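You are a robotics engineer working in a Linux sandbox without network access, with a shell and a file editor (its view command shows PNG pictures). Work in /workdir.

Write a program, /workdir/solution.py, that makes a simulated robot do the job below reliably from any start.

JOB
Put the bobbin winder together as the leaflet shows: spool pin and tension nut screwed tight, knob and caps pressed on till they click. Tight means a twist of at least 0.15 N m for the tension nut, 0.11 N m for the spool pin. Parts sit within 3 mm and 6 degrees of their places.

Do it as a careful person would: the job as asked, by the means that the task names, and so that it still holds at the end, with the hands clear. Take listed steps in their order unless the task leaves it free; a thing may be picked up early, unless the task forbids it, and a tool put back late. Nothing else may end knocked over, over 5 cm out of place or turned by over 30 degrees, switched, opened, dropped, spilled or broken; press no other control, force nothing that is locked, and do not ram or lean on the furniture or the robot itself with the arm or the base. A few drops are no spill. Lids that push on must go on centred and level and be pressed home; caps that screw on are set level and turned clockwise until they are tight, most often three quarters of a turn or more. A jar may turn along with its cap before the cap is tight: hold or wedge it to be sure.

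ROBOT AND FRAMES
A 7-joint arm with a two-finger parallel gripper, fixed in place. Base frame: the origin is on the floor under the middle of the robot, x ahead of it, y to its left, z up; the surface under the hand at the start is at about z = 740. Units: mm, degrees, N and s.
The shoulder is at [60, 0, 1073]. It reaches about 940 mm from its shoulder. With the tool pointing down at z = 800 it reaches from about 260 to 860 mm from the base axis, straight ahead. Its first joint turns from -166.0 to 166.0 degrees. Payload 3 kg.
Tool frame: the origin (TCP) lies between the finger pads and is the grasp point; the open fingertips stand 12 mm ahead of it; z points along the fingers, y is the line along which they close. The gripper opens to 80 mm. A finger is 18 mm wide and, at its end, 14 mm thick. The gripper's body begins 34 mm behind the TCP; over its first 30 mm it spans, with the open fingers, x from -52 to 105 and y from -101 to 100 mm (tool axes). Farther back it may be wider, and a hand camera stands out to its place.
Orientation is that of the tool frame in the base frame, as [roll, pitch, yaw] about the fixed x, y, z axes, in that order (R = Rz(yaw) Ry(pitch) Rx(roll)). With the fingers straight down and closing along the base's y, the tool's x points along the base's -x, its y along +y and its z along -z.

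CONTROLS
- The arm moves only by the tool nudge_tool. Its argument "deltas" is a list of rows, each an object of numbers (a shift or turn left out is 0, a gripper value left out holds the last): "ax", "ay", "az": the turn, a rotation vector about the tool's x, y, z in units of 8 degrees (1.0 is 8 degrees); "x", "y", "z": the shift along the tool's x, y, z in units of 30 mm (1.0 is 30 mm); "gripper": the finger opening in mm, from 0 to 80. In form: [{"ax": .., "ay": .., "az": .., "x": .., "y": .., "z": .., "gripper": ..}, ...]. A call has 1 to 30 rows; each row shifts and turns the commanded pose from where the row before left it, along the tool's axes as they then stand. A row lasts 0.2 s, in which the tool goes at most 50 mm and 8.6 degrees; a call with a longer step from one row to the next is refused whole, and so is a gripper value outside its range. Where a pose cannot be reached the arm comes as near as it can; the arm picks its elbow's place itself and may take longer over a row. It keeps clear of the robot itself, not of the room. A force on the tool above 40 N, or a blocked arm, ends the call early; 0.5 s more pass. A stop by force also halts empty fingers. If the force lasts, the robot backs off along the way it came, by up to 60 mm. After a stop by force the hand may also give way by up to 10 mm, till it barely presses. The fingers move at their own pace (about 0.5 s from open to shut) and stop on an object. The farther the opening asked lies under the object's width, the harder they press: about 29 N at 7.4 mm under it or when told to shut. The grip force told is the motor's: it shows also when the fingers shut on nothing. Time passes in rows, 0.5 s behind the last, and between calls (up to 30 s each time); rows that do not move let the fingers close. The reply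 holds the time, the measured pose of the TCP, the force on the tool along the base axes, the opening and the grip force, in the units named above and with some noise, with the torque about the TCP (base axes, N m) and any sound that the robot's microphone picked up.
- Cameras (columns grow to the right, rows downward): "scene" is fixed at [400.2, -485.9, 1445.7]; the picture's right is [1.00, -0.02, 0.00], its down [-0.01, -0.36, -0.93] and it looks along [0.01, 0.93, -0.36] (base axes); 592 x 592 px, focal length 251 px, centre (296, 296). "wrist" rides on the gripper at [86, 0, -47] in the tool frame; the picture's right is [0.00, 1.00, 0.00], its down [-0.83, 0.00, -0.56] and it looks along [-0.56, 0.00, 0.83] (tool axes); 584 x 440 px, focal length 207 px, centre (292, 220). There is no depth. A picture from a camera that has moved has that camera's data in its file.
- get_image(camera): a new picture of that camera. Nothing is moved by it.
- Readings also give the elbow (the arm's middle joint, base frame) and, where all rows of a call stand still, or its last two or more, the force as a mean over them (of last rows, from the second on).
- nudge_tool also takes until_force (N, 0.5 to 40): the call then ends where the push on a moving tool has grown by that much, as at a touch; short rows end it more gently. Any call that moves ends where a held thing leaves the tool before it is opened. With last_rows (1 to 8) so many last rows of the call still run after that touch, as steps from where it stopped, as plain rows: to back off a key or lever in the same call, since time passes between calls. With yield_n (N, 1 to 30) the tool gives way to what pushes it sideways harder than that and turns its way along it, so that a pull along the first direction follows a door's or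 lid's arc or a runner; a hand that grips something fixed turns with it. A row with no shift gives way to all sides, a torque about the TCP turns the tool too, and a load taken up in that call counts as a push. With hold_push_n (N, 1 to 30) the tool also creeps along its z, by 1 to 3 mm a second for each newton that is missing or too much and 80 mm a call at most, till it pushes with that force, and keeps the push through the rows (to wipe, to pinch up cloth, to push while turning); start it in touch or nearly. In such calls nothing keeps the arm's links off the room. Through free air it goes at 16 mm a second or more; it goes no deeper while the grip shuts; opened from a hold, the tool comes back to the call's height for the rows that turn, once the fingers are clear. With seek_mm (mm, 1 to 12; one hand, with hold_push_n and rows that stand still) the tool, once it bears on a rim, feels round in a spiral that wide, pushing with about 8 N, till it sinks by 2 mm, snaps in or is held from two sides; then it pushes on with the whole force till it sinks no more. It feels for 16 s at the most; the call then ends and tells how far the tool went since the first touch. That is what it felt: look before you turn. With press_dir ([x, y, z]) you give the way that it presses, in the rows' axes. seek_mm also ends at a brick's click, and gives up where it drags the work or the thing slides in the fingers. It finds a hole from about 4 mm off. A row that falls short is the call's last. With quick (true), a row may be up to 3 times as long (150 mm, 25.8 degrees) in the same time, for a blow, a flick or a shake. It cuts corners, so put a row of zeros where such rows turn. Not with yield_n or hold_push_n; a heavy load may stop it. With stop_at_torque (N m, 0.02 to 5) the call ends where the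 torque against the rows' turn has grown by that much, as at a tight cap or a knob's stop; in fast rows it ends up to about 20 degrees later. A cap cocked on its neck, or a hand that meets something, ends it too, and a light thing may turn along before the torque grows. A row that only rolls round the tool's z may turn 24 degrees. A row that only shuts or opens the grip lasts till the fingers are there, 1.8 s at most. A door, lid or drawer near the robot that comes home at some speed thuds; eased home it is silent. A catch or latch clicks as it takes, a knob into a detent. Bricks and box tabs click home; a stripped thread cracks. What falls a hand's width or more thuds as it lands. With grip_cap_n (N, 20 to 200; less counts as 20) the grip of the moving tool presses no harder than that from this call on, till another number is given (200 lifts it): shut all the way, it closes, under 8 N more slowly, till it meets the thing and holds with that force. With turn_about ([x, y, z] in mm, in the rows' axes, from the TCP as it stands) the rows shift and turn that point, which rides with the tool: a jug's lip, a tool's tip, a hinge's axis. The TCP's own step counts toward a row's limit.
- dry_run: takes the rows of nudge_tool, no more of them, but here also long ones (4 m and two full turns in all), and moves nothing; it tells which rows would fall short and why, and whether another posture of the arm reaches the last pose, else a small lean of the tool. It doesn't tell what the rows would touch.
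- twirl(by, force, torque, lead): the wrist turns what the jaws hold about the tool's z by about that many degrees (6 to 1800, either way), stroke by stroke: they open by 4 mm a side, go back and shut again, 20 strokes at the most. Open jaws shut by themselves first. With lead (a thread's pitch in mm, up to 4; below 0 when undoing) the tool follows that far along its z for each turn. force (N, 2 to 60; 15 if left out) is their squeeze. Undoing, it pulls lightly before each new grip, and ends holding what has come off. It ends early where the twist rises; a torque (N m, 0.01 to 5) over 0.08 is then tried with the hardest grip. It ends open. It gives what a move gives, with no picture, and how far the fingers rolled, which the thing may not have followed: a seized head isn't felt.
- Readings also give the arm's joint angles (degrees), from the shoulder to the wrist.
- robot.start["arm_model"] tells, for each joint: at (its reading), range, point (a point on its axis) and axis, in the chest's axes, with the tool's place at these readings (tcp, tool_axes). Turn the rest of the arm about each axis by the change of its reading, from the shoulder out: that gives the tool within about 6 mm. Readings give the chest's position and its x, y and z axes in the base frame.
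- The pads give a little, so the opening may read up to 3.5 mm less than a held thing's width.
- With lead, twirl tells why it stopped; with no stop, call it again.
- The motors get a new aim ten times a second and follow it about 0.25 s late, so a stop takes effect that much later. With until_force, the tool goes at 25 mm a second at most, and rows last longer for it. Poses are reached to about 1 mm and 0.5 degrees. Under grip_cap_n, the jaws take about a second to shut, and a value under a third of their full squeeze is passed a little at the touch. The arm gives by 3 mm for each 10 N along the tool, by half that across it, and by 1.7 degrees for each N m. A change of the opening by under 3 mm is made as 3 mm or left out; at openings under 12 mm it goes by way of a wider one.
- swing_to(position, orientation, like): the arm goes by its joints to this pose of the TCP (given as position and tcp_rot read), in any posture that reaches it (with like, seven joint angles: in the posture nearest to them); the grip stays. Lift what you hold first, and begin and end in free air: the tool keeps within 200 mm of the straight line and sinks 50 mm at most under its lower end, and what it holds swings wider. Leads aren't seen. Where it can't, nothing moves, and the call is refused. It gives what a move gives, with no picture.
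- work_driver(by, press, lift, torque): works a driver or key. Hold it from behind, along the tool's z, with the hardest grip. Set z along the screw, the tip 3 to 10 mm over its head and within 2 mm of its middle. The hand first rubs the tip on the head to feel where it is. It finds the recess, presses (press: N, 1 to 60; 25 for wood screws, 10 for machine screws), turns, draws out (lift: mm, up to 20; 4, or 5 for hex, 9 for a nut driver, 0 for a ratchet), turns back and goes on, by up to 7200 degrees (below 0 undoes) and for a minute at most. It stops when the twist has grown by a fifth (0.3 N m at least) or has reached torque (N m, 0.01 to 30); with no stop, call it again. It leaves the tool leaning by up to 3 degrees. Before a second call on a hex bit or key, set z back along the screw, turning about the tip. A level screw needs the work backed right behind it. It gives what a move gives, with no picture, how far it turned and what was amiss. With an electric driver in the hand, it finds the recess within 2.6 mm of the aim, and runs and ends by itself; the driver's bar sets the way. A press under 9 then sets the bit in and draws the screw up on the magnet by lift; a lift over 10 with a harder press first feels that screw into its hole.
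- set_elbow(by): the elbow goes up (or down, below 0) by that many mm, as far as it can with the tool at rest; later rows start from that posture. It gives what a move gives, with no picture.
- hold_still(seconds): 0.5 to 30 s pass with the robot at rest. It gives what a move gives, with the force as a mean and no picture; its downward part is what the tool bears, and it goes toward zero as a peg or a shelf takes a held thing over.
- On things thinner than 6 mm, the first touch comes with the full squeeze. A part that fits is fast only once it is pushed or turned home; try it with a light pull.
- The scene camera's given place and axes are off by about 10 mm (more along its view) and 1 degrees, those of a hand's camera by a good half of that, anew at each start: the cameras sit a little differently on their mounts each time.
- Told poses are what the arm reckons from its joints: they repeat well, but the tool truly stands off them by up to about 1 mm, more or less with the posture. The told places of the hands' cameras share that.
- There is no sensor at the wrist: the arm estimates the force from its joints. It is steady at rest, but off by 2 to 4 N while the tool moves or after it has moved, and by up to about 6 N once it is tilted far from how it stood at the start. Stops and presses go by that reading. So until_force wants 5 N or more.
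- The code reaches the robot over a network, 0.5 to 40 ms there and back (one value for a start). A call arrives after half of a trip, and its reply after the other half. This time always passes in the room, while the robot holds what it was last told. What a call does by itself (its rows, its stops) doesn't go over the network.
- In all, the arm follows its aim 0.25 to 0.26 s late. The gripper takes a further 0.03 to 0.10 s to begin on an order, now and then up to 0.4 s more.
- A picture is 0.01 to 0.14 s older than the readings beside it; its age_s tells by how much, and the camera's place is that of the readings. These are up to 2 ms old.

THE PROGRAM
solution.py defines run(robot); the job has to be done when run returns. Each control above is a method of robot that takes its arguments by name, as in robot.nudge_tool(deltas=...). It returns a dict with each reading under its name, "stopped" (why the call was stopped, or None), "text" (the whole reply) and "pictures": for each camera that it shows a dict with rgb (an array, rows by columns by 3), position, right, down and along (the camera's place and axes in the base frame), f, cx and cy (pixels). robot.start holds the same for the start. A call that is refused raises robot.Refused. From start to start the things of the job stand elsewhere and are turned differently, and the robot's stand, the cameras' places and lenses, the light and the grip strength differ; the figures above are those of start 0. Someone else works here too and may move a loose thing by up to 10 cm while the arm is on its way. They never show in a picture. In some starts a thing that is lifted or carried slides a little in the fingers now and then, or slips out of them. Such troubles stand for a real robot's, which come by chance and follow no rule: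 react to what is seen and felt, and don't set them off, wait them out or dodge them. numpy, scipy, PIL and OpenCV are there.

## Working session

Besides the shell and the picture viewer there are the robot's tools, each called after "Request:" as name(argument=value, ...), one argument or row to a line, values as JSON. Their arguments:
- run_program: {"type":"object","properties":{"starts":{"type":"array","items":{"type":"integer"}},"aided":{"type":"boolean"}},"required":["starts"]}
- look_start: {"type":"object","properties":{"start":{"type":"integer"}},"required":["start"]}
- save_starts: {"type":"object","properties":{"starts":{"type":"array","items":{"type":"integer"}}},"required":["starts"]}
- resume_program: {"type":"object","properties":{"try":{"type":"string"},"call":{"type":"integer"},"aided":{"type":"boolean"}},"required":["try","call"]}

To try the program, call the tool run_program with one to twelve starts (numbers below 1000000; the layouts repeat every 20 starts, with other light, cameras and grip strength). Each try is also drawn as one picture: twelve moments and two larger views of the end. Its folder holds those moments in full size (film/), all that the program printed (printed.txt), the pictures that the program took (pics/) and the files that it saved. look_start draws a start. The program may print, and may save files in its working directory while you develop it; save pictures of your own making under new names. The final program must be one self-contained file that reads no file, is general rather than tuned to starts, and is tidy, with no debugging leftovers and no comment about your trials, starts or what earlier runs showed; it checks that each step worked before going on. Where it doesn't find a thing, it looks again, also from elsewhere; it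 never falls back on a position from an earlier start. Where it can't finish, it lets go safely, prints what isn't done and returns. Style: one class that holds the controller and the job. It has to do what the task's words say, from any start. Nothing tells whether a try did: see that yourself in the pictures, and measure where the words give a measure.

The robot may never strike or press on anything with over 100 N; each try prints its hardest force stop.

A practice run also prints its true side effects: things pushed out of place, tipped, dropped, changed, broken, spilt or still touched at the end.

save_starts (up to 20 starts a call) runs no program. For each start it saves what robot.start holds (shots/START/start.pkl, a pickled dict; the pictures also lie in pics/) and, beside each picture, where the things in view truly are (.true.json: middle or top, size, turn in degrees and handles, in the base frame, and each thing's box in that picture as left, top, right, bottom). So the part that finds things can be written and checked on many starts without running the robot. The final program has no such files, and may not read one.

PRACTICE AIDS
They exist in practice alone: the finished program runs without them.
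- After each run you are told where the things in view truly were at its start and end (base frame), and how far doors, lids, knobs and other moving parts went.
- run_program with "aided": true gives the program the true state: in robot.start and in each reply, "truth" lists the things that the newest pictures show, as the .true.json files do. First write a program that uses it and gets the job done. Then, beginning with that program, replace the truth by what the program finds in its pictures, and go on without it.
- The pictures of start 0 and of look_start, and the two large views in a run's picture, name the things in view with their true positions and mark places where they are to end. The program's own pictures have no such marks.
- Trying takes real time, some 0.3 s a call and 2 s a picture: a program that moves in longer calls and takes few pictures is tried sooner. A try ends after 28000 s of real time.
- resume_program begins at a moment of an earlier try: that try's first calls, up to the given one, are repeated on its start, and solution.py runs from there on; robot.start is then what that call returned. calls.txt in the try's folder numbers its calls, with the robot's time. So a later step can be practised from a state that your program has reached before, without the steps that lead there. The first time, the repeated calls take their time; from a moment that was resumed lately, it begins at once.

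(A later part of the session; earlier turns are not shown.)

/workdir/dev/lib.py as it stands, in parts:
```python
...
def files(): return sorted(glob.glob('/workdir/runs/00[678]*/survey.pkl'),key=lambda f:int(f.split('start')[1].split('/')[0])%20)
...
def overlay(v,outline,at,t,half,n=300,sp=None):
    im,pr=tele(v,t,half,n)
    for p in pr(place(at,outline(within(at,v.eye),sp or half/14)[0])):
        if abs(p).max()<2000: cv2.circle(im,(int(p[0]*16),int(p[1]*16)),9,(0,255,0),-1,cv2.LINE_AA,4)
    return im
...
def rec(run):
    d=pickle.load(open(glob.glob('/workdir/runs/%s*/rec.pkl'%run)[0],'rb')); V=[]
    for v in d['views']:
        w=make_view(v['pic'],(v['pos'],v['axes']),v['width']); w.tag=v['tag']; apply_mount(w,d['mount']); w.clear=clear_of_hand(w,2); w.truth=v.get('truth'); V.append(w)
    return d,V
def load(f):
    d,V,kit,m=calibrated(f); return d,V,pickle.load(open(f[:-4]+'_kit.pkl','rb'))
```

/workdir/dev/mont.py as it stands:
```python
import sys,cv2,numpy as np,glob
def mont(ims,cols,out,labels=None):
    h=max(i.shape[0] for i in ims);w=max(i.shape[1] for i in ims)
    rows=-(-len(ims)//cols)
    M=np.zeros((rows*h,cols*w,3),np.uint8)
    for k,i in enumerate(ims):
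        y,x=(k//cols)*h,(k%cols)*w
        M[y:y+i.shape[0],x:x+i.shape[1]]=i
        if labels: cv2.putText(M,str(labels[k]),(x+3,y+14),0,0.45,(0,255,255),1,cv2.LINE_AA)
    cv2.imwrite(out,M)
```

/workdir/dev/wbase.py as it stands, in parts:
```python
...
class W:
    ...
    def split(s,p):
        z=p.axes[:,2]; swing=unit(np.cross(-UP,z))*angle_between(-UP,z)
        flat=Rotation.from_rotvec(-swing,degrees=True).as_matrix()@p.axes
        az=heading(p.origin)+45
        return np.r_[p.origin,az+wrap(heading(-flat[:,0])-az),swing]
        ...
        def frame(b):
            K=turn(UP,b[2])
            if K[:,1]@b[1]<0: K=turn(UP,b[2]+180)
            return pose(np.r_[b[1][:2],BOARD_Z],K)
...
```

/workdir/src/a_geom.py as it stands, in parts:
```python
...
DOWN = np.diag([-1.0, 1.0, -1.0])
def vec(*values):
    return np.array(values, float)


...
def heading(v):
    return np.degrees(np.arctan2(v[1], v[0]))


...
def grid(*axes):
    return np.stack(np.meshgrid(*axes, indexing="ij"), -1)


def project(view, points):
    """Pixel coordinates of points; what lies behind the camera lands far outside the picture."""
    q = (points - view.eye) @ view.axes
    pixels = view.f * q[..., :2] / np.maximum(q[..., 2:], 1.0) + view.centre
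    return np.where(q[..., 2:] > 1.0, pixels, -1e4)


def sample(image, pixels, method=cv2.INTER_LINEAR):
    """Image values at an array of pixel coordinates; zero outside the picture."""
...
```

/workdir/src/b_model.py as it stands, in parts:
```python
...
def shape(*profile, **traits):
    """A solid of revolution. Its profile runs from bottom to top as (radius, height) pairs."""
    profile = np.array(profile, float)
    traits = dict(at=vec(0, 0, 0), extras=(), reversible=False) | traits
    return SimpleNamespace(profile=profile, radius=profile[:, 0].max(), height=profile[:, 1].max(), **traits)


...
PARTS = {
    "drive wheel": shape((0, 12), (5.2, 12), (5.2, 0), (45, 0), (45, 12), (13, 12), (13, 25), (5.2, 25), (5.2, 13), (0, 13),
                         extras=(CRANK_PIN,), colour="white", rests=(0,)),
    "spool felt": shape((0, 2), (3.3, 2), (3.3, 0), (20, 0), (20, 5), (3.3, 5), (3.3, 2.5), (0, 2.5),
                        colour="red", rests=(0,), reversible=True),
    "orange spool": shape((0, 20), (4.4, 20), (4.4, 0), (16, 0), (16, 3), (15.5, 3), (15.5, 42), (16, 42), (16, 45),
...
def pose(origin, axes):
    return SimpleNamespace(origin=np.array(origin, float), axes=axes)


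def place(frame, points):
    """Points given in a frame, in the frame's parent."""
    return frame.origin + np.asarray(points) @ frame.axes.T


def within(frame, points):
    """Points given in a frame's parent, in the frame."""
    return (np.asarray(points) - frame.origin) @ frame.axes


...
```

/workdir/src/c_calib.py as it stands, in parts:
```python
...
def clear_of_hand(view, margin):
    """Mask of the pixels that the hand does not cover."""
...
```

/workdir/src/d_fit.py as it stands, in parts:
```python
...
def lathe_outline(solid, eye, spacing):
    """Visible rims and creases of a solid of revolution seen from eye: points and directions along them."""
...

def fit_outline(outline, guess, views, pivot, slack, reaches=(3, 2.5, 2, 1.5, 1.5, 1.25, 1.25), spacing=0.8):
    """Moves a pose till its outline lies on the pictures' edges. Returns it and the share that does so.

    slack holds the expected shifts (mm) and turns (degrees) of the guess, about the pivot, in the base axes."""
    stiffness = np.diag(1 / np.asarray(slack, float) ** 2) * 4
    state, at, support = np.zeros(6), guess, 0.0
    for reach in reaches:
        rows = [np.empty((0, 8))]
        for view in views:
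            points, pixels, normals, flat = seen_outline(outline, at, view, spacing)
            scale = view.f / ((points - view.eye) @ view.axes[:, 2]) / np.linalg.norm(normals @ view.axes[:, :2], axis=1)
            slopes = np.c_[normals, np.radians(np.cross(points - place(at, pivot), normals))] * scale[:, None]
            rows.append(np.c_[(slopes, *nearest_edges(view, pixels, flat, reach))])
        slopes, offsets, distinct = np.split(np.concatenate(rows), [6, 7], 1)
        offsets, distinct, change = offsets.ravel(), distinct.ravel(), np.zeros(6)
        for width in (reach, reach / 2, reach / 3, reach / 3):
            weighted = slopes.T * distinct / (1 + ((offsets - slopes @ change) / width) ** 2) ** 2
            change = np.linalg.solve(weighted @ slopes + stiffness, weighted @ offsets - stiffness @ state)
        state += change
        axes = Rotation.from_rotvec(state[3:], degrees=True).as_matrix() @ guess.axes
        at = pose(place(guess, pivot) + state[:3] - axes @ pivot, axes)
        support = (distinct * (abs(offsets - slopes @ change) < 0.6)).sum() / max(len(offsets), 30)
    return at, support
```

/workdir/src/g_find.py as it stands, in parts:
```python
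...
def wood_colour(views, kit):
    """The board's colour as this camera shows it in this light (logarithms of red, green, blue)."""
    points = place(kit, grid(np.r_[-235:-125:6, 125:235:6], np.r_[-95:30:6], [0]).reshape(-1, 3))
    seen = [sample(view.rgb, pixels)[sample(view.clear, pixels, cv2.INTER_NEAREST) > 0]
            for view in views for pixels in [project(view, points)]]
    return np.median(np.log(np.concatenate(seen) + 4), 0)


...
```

View /workdir/v/a.png

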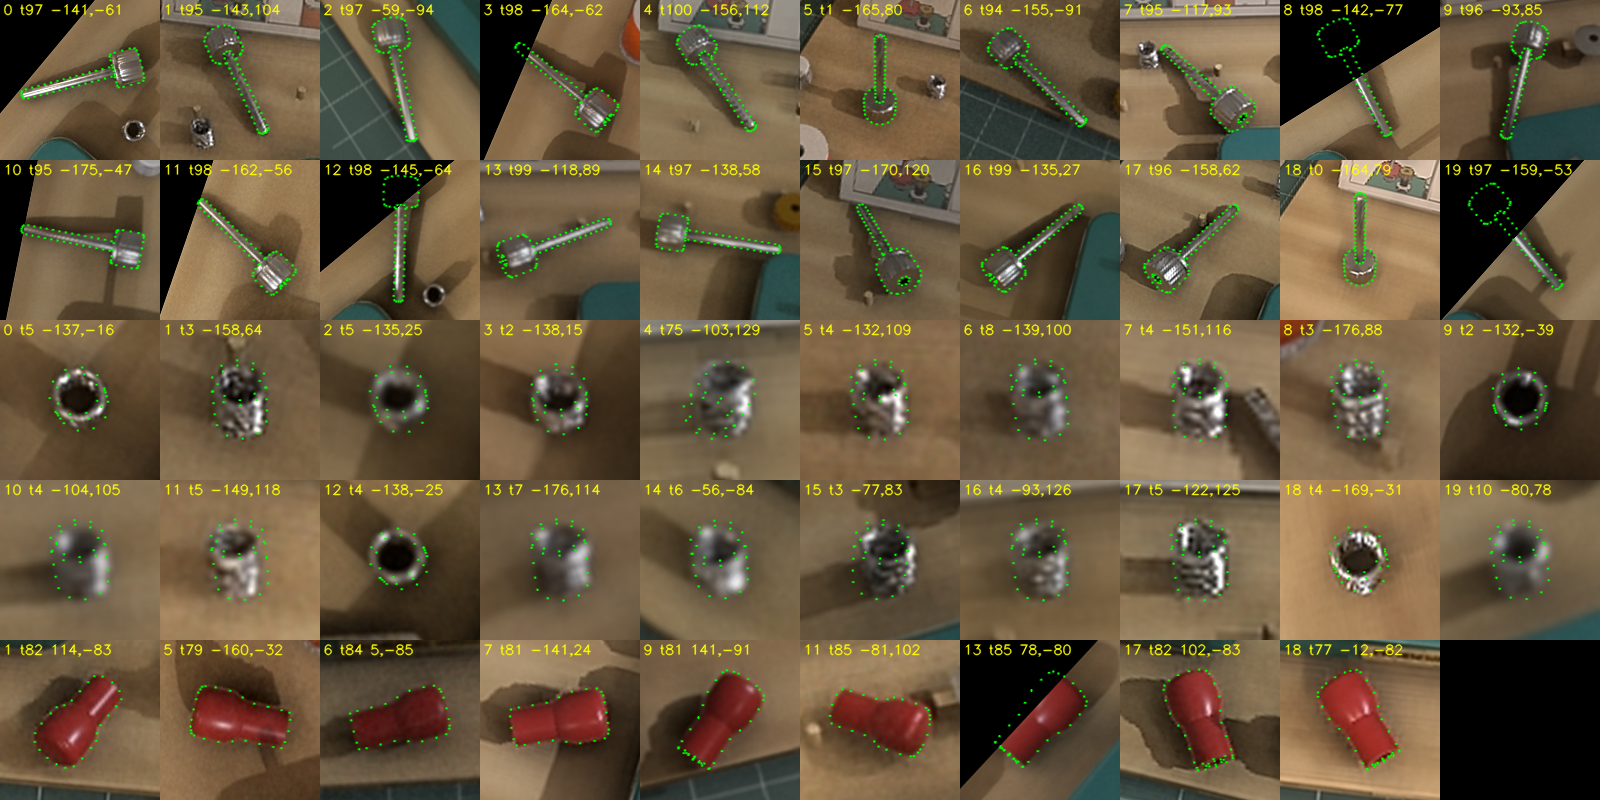

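```bash
cd /workdir && cat > dev/t2.py <<'EOF'
from lib import *
g=grid(np.arange(170,-190,-.5),np.arange(-300,300,.5))[...,::-1]
A=[]
for f in files()[1:16]:
    d,V,k=load(f); V=[v for v in V if v.tag in('survey','cal')]
    P=place(k,np.concatenate([g,np.full(g.shape[:2]+(1,),4)],-1))
    best=np.zeros(g.shape[:2]); im=np.zeros(g.shape[:2]+(3,),np.float32)
    for v in V:
        px=project(v,P); w=sample(v.clear,px,0)/(np.linalg.norm((P-v.eye)[...,:2],axis=-1)+50)
        m=w>best; im[m]=sample(v.rgb,px)[m]; best=np.maximum(best,w)
    A.append((im/np.exp(wood_colour(V,k))*[170,140,105]).clip(0,255).astype(np.uint8))
im=np.median(A,0).astype(np.uint8)[...,::-1].copy()
for u in range(-250,300,50): cv2.line(im,(2*u+600,0),(2*u+600,8),(0,255,255)); cv2.putText(im,str(u),(2*u+585,22),0,.4,(0,255,255))
for v in range(-150,170,50): cv2.line(im,(0,340-2*v),(8,340-2*v),(0,255,255)); cv2.putText(im,str(v),(10,344-2*v),0,.4,(0,255,255))
cv2.imwrite('v/a.png',im)
EOF
python3 dev/t2.py
```

```text
(no output)
```

View /workdir/v/a.png

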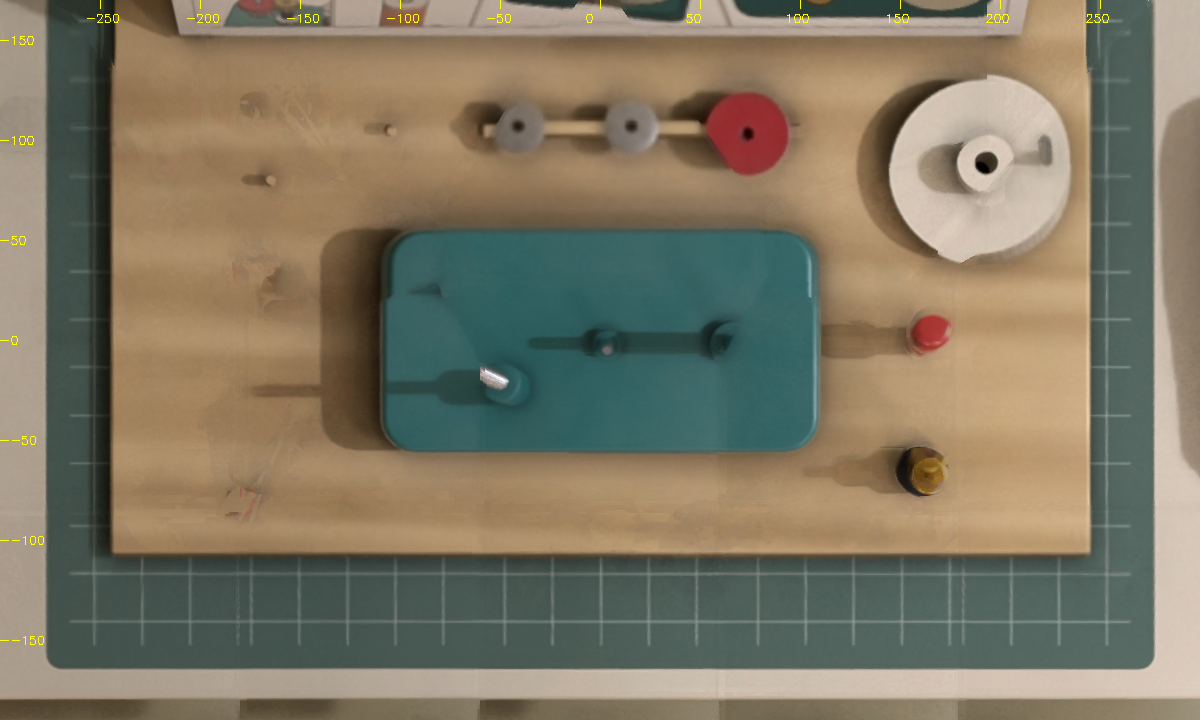

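```bash
cd /workdir && python3 - <<'EOF'
s=open('src/d_fit.py').read()
s=s.replace('''def fit_outline(outline, guess, views, pivot, slack, reaches=(3, 2.5, 2, 1.5, 1.5, 1.25, 1.25), spacing=0.8):''','''def fit_outline(outline, guess, views, pivot, slack, frame=np.eye(3), reaches=(4, 3, 2, 1.5, 1.25, 1.25), spacing=0.8):''')
s=s.replace('''about the pivot, in the base axes."""
    stiffness = np.diag(1 / np.asarray(slack, float) ** 2) * 4
''','''about the pivot, along the axes of frame."""
    both = np.kron(np.eye(2), frame)
    stiffness = both @ np.diag(4 / np.square(slack)) @ both.T
''')
open('src/d_fit.py','w').write(s)
EOF
cat > dev/t2.py <<'EOF'
from lib import *
d,V=rec('009'); k=d['kit']
H={'drive wheel':(-.21,25.94),'hub cap':(0,13.94),'winder spindle':(-.14,25.54),'steel bobbin':(-.76,12.07),'tension disc0':(-.33,12),'tension disc1':(.52,12),'tension spring':(1.29,19.5),'tension nut':(-.31,14.97),'spool pin':(-.3,50.14),'spool felt':(-.09,13),'orange spool':(1.02,37.95),'spool cap':(.18,14.5)}
ims=[];L=[]
for v in V:
    if not v.tag.startswith(('hover','shut')): continue
    n=v.tag.split(' ',1)[1]; P=PARTS[n.rstrip('01')]; T=pose(*v.tool)
    g=pose(place(T,(H[n][0],0,H[n][1])),T.axes@DOWN)
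    ol=lambda e,sp: lathe_outline(P,e,sp)
    v.clear=clear_of_hand(v,0)
    f,q=fit_outline(ol,g,[v],within(g,T.origin),[3,1,3,.3,5,.01],T.axes,reaches=(5,4,3,2,1.5,1.25,1.25))
    a=f.axes[:,2]@T.axes
    s='%22s'%v.tag+' d '+str(within(T,f.origin)-within(T,g.origin))+' tilt %.1f q %.2f'%(np.degrees(a[0]),q)
    if v.tag[0]=='h':
        b,q=fit_outline(base_outline,k,[v],vec(0,0,20),[2,2,.01,.001,.001,1.5],reaches=(6,4,3,2,1.5,1.25),spacing=1.2)
        s+='  base '+str(within(k,b.origin)[:2])+' %.2f q %.2f'%(heading(b.axes[:,0])-heading(k.axes[:,0]),q)
        ims.append(overlay(v,ol,f,place(f,(0,0,P.height/2)),max(P.radius,P.height/2)+8,260)); L.append(n)
    print(s)
mont(ims,6,'v/a.png',L)
EOF
python3 dev/t2.py
```

```text
      shut drive wheel d [-0.15  0.24 -0.56] tilt 0.3 q 0.83
     hover drive wheel d [-0.08  0.26 -0.6 ] tilt 0.3 q 0.90  base [-0.21  0.01] -0.10 q 0.36
          shut hub cap d [ 0.48  0.24 -0.15] tilt 0.9 q 0.67
         hover hub cap d [0.24 0.25 0.02] tilt 1.4 q 0.99  base [-0.07  0.08] 0.18 q 0.42
   shut winder spindle d [ 0.05  0.16 -0.17] tilt -0.4 q 0.71
  hover winder spindle d [ 0.01  0.16 -0.1 ] tilt -0.1 q 0.73  base [0.33 0.03] 0.05 q 0.59
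     shut steel bobbin d [0.42 0.21 0.24] tilt 0.5 q 0.66
    hover steel bobbin d [0.39 0.25 0.29] tilt 0.4 q 0.79  base [-0.55  0.21] 0.02 q 0.48
    shut tension disc0 d [-0.69  0.22  0.11] tilt 0.1 q 0.79
   hover tension disc0 d [-0.68  0.08  0.06] tilt 0.1 q 0.72  base [-0.51  0.26] -0.10 q 0.40
    shut tension disc1 d [0.44 0.21 0.03] tilt 2.4 q 0.69
   hover tension disc1 d [-0.47  0.09  0.04] tilt -0.3 q 0.76  base [-0.54  0.41] 0.09 q 0.32
   shut tension spring d [-1.57 -0.14 -0.  ] tilt 2.4 q 0.65
  hover tension spring d [-1.24 -0.18 -0.01] tilt 2.2 q 0.61  base [-0.61  0.21] -0.01 q 0.34
      shut tension nut d [-1.39  0.06 -0.02] tilt -1.4 q 0.63
     hover tension nut d [-1.56  0.07  0.14] tilt -1.6 q 0.85  base [-0.5   0.21] -0.03 q 0.35
        shut spool pin d [0.1  0.2  0.06] tilt 0.0 q 0.78
       hover spool pin d [ 0.14  0.29 -0.  ] tilt -0.0 q 0.81  base [-0.14 -0.18] 0.42 q 0.22
       shut spool felt d [-0.12  0.24 -0.26] tilt -0.3 q 0.76
      hover spool felt d [-0.42  0.26 -0.07] tilt -0.4 q 0.84  base [-1.09 -0.53] 0.35 q 0.25
     shut orange spool d [-2.62  0.12  1.06] tilt 1.0 q 0.66
    hover orange spool d [-0.31  0.12  0.35] tilt -0.0 q 0.86  base [-1.27 -0.29] 0.32 q 0.24
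        shut spool cap d [ 0.08  0.32 -0.04] tilt 0.1 q 0.86
       hover spool cap d [ 0.02  0.26 -0.03] tilt 0.5 q 0.83  base [-1.54 -0.29] 0.24 q 0.23
```

View /workdir/v/a.png

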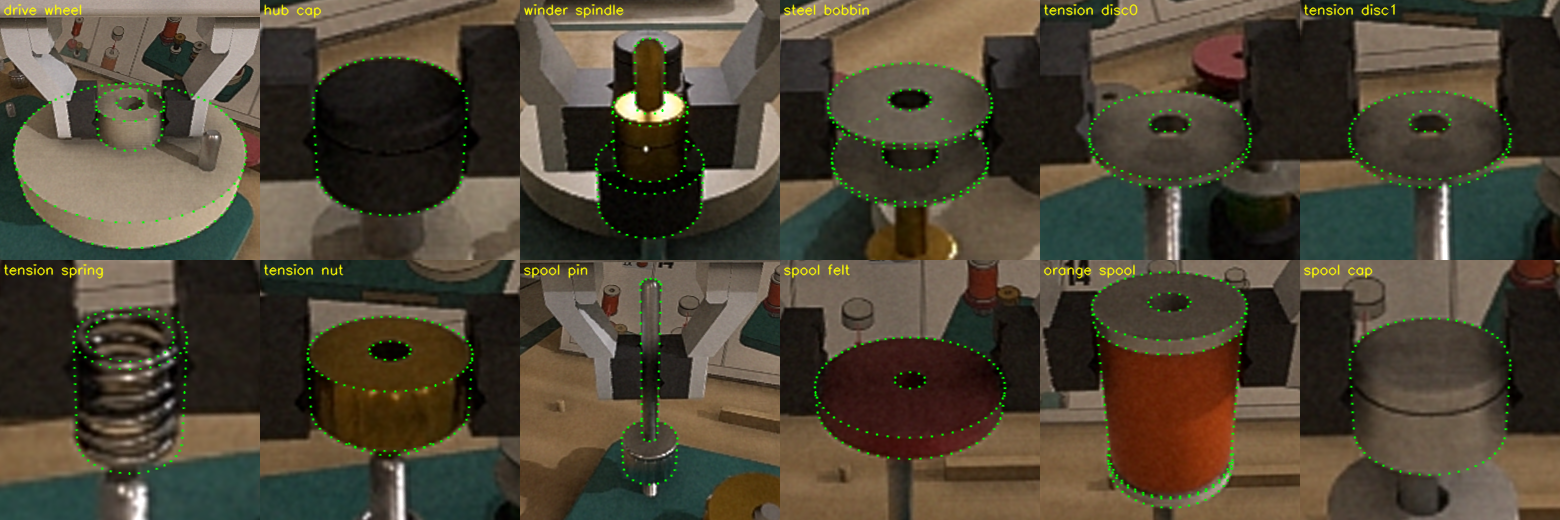

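```bash
cd /workdir && ls -la . src dev runs | head -120
```

```text
.:
total 84
drwxr-xr-x 10 agent agent  4096 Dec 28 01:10 .
drwxr-xr-x 22 root  root   4096 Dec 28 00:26 ..
drwxr-xr-x  2 agent agent  4096 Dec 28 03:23 dev
drwxr-xr-x  2 agent agent  4096 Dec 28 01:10 old
drwxr-xr-x  2 agent agent  4096 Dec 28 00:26 pics
drwxr-xr-x 32 agent agent  4096 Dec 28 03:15 runs
drwxr-xr-x 22 agent agent  4096 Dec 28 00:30 shots
-rw-r--r--  1 agent agent 33071 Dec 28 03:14 solution.py
drwxr-xr-x  2 agent agent  4096 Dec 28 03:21 src
drwxr-xr-x  3 agent agent  4096 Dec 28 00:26 start0
-rw-r--r--  1 agent agent  1024 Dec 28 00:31 tab.py
drwxr-xr-x  2 agent agent  4096 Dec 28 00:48 v

dev:
total 128
drwxr-xr-x  2 agent agent  4096 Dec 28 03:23 .
drwxr-xr-x 10 agent agent  4096 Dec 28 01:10 ..
-rw-r--r--  1 agent agent  1627 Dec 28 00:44 ba0.py
-rw-r--r--  1 agent agent  1573 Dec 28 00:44 ba1.py
-rw-r--r--  1 agent agent  1948 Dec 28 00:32 basic.py
-rw-r--r--  1 agent agent  4348 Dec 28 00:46 cal1.py
-rw-r--r--  1 agent agent   922 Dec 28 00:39 chk.py
-rw-r--r--  1 agent agent  1697 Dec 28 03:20 col.py
-rw-r--r--  1 agent agent  1154 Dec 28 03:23 det.py
-rw-r--r--  1 agent agent  1138 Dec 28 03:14 exp.py
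-rw-r--r--  1 agent agent  1074 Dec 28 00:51 hand.py
-rw-r--r--  1 agent agent  1579 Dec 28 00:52 kit0.py
-rw-r--r--  1 agent agent   517 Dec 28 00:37 leaf.py
-rw-r--r--  1 agent agent  2194 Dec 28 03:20 lib.py
-rw-r--r--  1 agent agent  4806 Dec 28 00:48 met.py
-rw-r--r--  1 agent agent  1907 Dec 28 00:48 met1.py
-rw-r--r--  1 agent agent  1912 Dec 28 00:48 met2.py
-rw-r--r--  1 agent agent   430 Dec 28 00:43 mont.py
-rw-r--r--  1 agent agent 10122 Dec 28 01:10 proto1.py
-rw-r--r--  1 agent agent   670 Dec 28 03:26 show.py
-rw-r--r--  1 agent agent  3574 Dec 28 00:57 survey0.py
-rw-r--r--  1 agent agent   783 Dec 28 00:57 t1.py
-rw-r--r--  1 agent agent  1268 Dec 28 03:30 t2.py
-rw-r--r--  1 agent agent   845 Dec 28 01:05 t3.py
-rw-r--r--  1 agent agent   904 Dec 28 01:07 t4.py
-rw-r--r--  1 agent agent  8594 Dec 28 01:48 wbase.py

runs:
total 128
drwxr-xr-x 32 agent agent 4096 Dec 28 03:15 .
drwxr-xr-x 10 agent agent 4096 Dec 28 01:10 ..
drwxr-xr-x  3 agent agent 4096 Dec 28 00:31 002_start16
drwxr-xr-x  4 agent agent 4096 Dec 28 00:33 003_start16
drwxr-xr-x  4 agent agent 4096 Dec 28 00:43 004_start16
drwxr-xr-x  4 agent agent 4096 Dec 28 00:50 005_start16
drwxr-xr-x  4 agent agent 4096 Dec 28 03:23 006_start20
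drwxr-xr-x  4 agent agent 4096 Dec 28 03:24 006_start22
drwxr-xr-x  4 agent agent 4096 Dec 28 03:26 006_start39
drwxr-xr-x  4 agent agent 4096 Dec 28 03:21 007_start41
drwxr-xr-x  4 agent agent 4096 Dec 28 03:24 007_start43
drwxr-xr-x  4 agent agent 4096 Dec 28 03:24 007_start44
drwxr-xr-x  4 agent agent 4096 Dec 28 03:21 007_start45
drwxr-xr-x  4 agent agent 4096 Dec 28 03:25 007_start46
drwxr-xr-x  4 agent agent 4096 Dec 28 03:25 007_start47
drwxr-xr-x  4 agent agent 4096 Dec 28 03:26 007_start48
drwxr-xr-x  4 agent agent 4096 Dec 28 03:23 007_start49
drwxr-xr-x  4 agent agent 4096 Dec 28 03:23 007_start50
drwxr-xr-x  4 agent agent 4096 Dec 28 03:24 008_start51
drwxr-xr-x  4 agent agent 4096 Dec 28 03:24 008_start52
drwxr-xr-x  4 agent agent 4096 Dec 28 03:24 008_start53
drwxr-xr-x  4 agent agent 4096 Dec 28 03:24 008_start54
drwxr-xr-x  4 agent agent 4096 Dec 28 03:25 008_start55
drwxr-xr-x  4 agent agent 4096 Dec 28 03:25 008_start56
drwxr-xr-x  4 agent agent 4096 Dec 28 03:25 008_start57
drwxr-xr-x  4 agent agent 4096 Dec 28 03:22 008_start58
drwxr-xr-x  4 agent agent 4096 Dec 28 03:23 008_start60
drwxr-xr-x  4 agent agent 4096 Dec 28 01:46 009_start45
drwxr-xr-x  4 agent agent 4096 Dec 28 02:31 010_start45
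drwxr-xr-x  4 agent agent 4096 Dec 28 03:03 011_start45
drwxr-xr-x  4 agent agent 4096 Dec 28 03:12 012_start45
drwxr-xr-x  4 agent agent 4096 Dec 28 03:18 013_start45

src:
total 52
drwxr-xr-x  2 agent agent 4096 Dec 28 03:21 .
drwxr-xr-x 10 agent agent 4096 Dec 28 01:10 ..
-rw-r--r--  1 agent agent 2059 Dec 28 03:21 a_geom.py
-rw-r--r--  1 agent agent 5643 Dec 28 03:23 b_model.py
-rw-r--r--  1 agent agent 6725 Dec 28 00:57 c_calib.py
-rw-r--r--  1 agent agent 6726 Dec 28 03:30 d_fit.py
-rw-r--r--  1 agent agent 3041 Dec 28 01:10 f_room.py
-rw-r--r--  1 agent agent 9434 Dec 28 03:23 g_find.py
```

```bash
cd /workdir && cat src/a_geom.py src/b_model.py
```

```text
"""Assembles the bobbin winder in the leaflet's order, guided by the wrist camera and by touch."""
from functools import cache
from types import SimpleNamespace

import cv2
import numpy as np
from scipy.optimize import least_squares
from scipy.spatial.transform import Rotation

# ---------------------------------------------------------------------------- geometry

UP = np.array([0.0, 0.0, 1.0])
DOWN = np.diag([-1.0, 1.0, -1.0])


def vec(*values):
    return np.array(values, float)


def unit(v):
    return v / np.maximum(np.linalg.norm(v, axis=-1, keepdims=True), 1e-9)


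def turn(axis, degrees):
    return Rotation.from_rotvec(unit(np.asarray(axis, float)) * degrees, degrees=True).as_matrix()


def heading(v):
    return np.degrees(np.arctan2(v[1], v[0]))


def wrap(degrees):
    return (degrees + 180.0) % 360.0 - 180.0


def angle_between(a, b):
    return np.degrees(np.arccos(np.clip(a @ b, -1.0, 1.0)))


def hand_axes(yaw, lean=0.0):
    """Tool axes with the camera facing along yaw; a positive lean swings the fingertips that way."""
    return turn(UP, yaw) @ turn((0, -1, 0), lean) @ DOWN


def grid(*axes):
    return np.stack(np.meshgrid(*axes, indexing="ij"), -1)


def project(view, points):
    """Pixel coordinates of points; what lies behind the camera lands far outside the picture."""
    q = (points - view.eye) @ view.axes
    pixels = view.f * q[..., :2] / np.maximum(q[..., 2:], 1.0) + view.centre
    return np.where(q[..., 2:] > 1.0, pixels, -1e4)


def sample(image, pixels, method=cv2.INTER_LINEAR):
    """Image values at an array of pixel coordinates; zero outside the picture."""
    flat = pixels.reshape(-1, 2).astype(np.float32)
    count = len(flat)
    padded = np.pad(flat, ((0, 1024 - count % 1024), (0, 0))).reshape(-1, 1024, 2)
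    values = cv2.remap(image, padded, None, method)
    return values.reshape(-1, *image.shape[2:])[:count].reshape(*pixels.shape[:-1], *image.shape[2:])


def step(x, low, high):
    """Rises from 0 at low to 1 at high."""
    return np.clip((x - low) / (high - low), 0.0, 1.0)


# ---------------------------------------------------------------------------- the kit
# Kit frame: origin on the board under the middle of the winder's base plate,
# x along the plate (to the right when facing the leaflet), y toward the leaflet, z up.

BOARD_Z = 748.0
TABLE = -8.0
PLATE = 20.0
PLATE_HALF = vec(110, 55)
PLATE_CORNER = 16.5
PLATE_FILLET = 4.0
RAIL = 10.0
TABLE_BOX = ((-2000, -2000, -500), (2000, 2000, TABLE))
BOARD_BOX = ((-245, -105, -50), (245, 355, 0))
PLATE_BOX = ((-110, -55, -50), (110, 55, PLATE))
RAIL_BOX = ((-63, 101, -50), (102, 109, RAIL))
MAT = ((-277, -161), (277, 168))
BESIDE_BOXES = (((-900, -140, -50), (-362, 400, 45)), ((325, -100, -50), (900, 400, 40)))  # other people's things
FLAT_THINGS = np.array([TABLE_BOX, BOARD_BOX, PLATE_BOX, RAIL_BOX, *BESIDE_BOXES], float)
LEAFLET_FOOT = vec(0, 152.5, 4)
LEAFLET_AXES = turn((1, 0, 0), 60)
LEAFLET_SIZE = vec(420, 302)
SLOPING_THINGS = np.array([((-212, -3, -150), (212, 305, 0)), ((-900, 0, -200), (-370, 330, -40))], float)


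def shape(*profile, **traits):
    """A solid of revolution. Its profile runs from bottom to top as (radius, height) pairs."""
    profile = np.array(profile, float)
    traits = dict(at=vec(0, 0, 0), extras=(), reversible=False) | traits
    return SimpleNamespace(profile=profile, radius=profile[:, 0].max(), height=profile[:, 1].max(), **traits)


POSTS = {
    "axle": shape((0, 0), (10.9, 0), (10.9, 3.8), (5, 3.8), (5, 37), (4, 38), (0, 38), at=vec(60, 0, PLATE)),
    "spindle post": shape((0, 0), (6.5, 0), (6.5, 3.8), (3, 3.8), (3, 21), (2, 22), (0, 22), at=vec(2.8, 0, PLATE)),
    "tension post": shape((0, 0), (8, 0), (8, 23.7), (3, 23.7), (3, 61), (2, 62), (0, 62), at=vec(-40, -25, PLATE)),
    "stud": shape((0, 0), (3, 0), (3, 9.8), (2.2, 10.5), (0, 10.5), at=vec(-80, 20, PLATE)),
}
CRANK_PIN = shape((0, 0), (3, 0), (3, 13), (2, 14), (0, 14), at=vec(35, 0, 12))
PARTS = {
    "drive wheel": shape((0, 12), (5.2, 12), (5.2, 0), (45, 0), (45, 12), (13, 12), (13, 25), (5.2, 25), (5.2, 13), (0, 13),
                         extras=(CRANK_PIN,), colour="white", rests=(0,)),
    "spool felt": shape((0, 2), (3.3, 2), (3.3, 0), (20, 0), (20, 5), (3.3, 5), (3.3, 2.5), (0, 2.5),
                        colour="red", rests=(0,), reversible=True),
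    "orange spool": shape((0, 20), (4.4, 20), (4.4, 0), (16, 0), (16, 3), (15.5, 3), (15.5, 42), (16, 42), (16, 45),
                          (4.4, 45), (4.4, 25), (0, 25), colour="orange", rests=(0, 90), reversible=True),
    "crank knob": shape((0, 14), (3.2, 14), (3.2, 0), (6.8, 0), (6.8, 15.4), (9.3, 19.7), (9.3, 30.2), (8.5, 32.2),
                        (6.5, 33), (0, 33), colour="red", rests=(0, 83)),
    "winder spindle": shape((0, 18), (3.3, 18), (3.3, 0), (12, 0), (12, 12), (7.9, 12), (7.9, 25.6), (3, 25.6), (3, 39),
                            (2, 40), (0, 40), colour="brass or black", rests=(0, 90, 107)),
    "tension nut": shape((0, 7), (3.2, 7), (3.2, 0), (8, 0), (8, 4), (12.6, 4), (12.6, 14), (3.2, 14), (3.2, 8), (0, 8),
                         colour="brass", rests=(0, 90)),
    "hub cap": shape((0, 10), (5.2, 10), (5.2, 0), (10.9, 0), (10.9, 12), (10.3, 13.4), (8.9, 14), (0, 14),
                     colour="black", rests=(0, 90)),
    "spool cap": shape((0, 10), (3.2, 10), (3.2, 0), (12, 0), (12, 12.3), (11.5, 13.5), (10.3, 14), (0, 14),
                       colour="white", rests=(0, 90)),
    "spool pin": shape((0, 10), (3.2, 10), (3.2, 0), (9.8, 0), (10.9, 1.1), (10.9, 15.3), (9.8, 16.4), (3, 16.4), (3, 75),
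                       (2, 76), (0, 76), colour="grey", rests=(0, 98)),
    "steel bobbin": shape((0, 5), (3.3, 5), (3.3, 0), (12.6, 0), (12.6, 0.8), (4.4, 0.8), (4.4, 10.2), (12.6, 10.2),
                          (12.6, 11), (3.3, 11), (3.3, 6), (0, 6), colour="grey", rests=(0, 90), reversible=True),
    "tension disc": shape((0, 0), (13, 0), (13, 1.5), (7, 3.5), (3.3, 3.5), (3.3, 0.5), (0, 0.5),
                          colour="grey", rests=(0,), reversible=True),
    "tension spring": shape((0, 7), (5, 7), (5, 0), (6.5, 0), (6.5, 15), (5, 15), (5, 8), (0, 8),
                            colour="grey", rests=(0, 90), reversible=True),
}


def pose(origin, axes):
    return SimpleNamespace(origin=np.array(origin, float), axes=axes)


def place(frame, points):
    """Points given in a frame, in the frame's parent."""
    return frame.origin + np.asarray(points) @ frame.axes.T


def within(frame, points):
    """Points given in a frame's parent, in the frame."""
    return (np.asarray(points) - frame.origin) @ frame.axes


def upright_to(axis):
    """The shortest turn that takes the vertical to axis."""
    return turn(np.cross(UP, axis) + (1e-9, 0, 0), angle_between(UP, axis))


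# ---------------------------------------------------------------------------- the hand

CAMERA = vec(86, 0, -47)
FINGERTIP = 12.0
FINGER_BOXES = 6
CORNERS = grid(*[[0, 1]] * 3).reshape(8, 3)


def hand_boxes(width):
    """The hand as boxes in the tool frame: rows of lowest and highest corners, the fingers first."""
    w = width / 2
    finger = [((-9, w, -6), (9, w + 14.5, FINGERTIP)),
              ((-10, w + 7, -15), (10, w + 21, -6)),
              ((-10.5, w + 11, -34), (10.5, w + 27, -15))]
    other = [((a[0], -b[1], a[2]), (b[0], -a[1], b[2])) for a, b in finger]
    body = [((-19, -101, -45), (19, 101, -34)),
            ((-32, -104, -128), (32, 104, -45)),
            ((-52, -17, -80), (-28, 17, -44)),
            ((70, -18, -82), (105, 18, -45)),
            ((30, -6, -100), (80, 6, -60)),
            ((-55, -55, -290), (55, 55, -128))]
    return np.array(finger + other + body, float)
```

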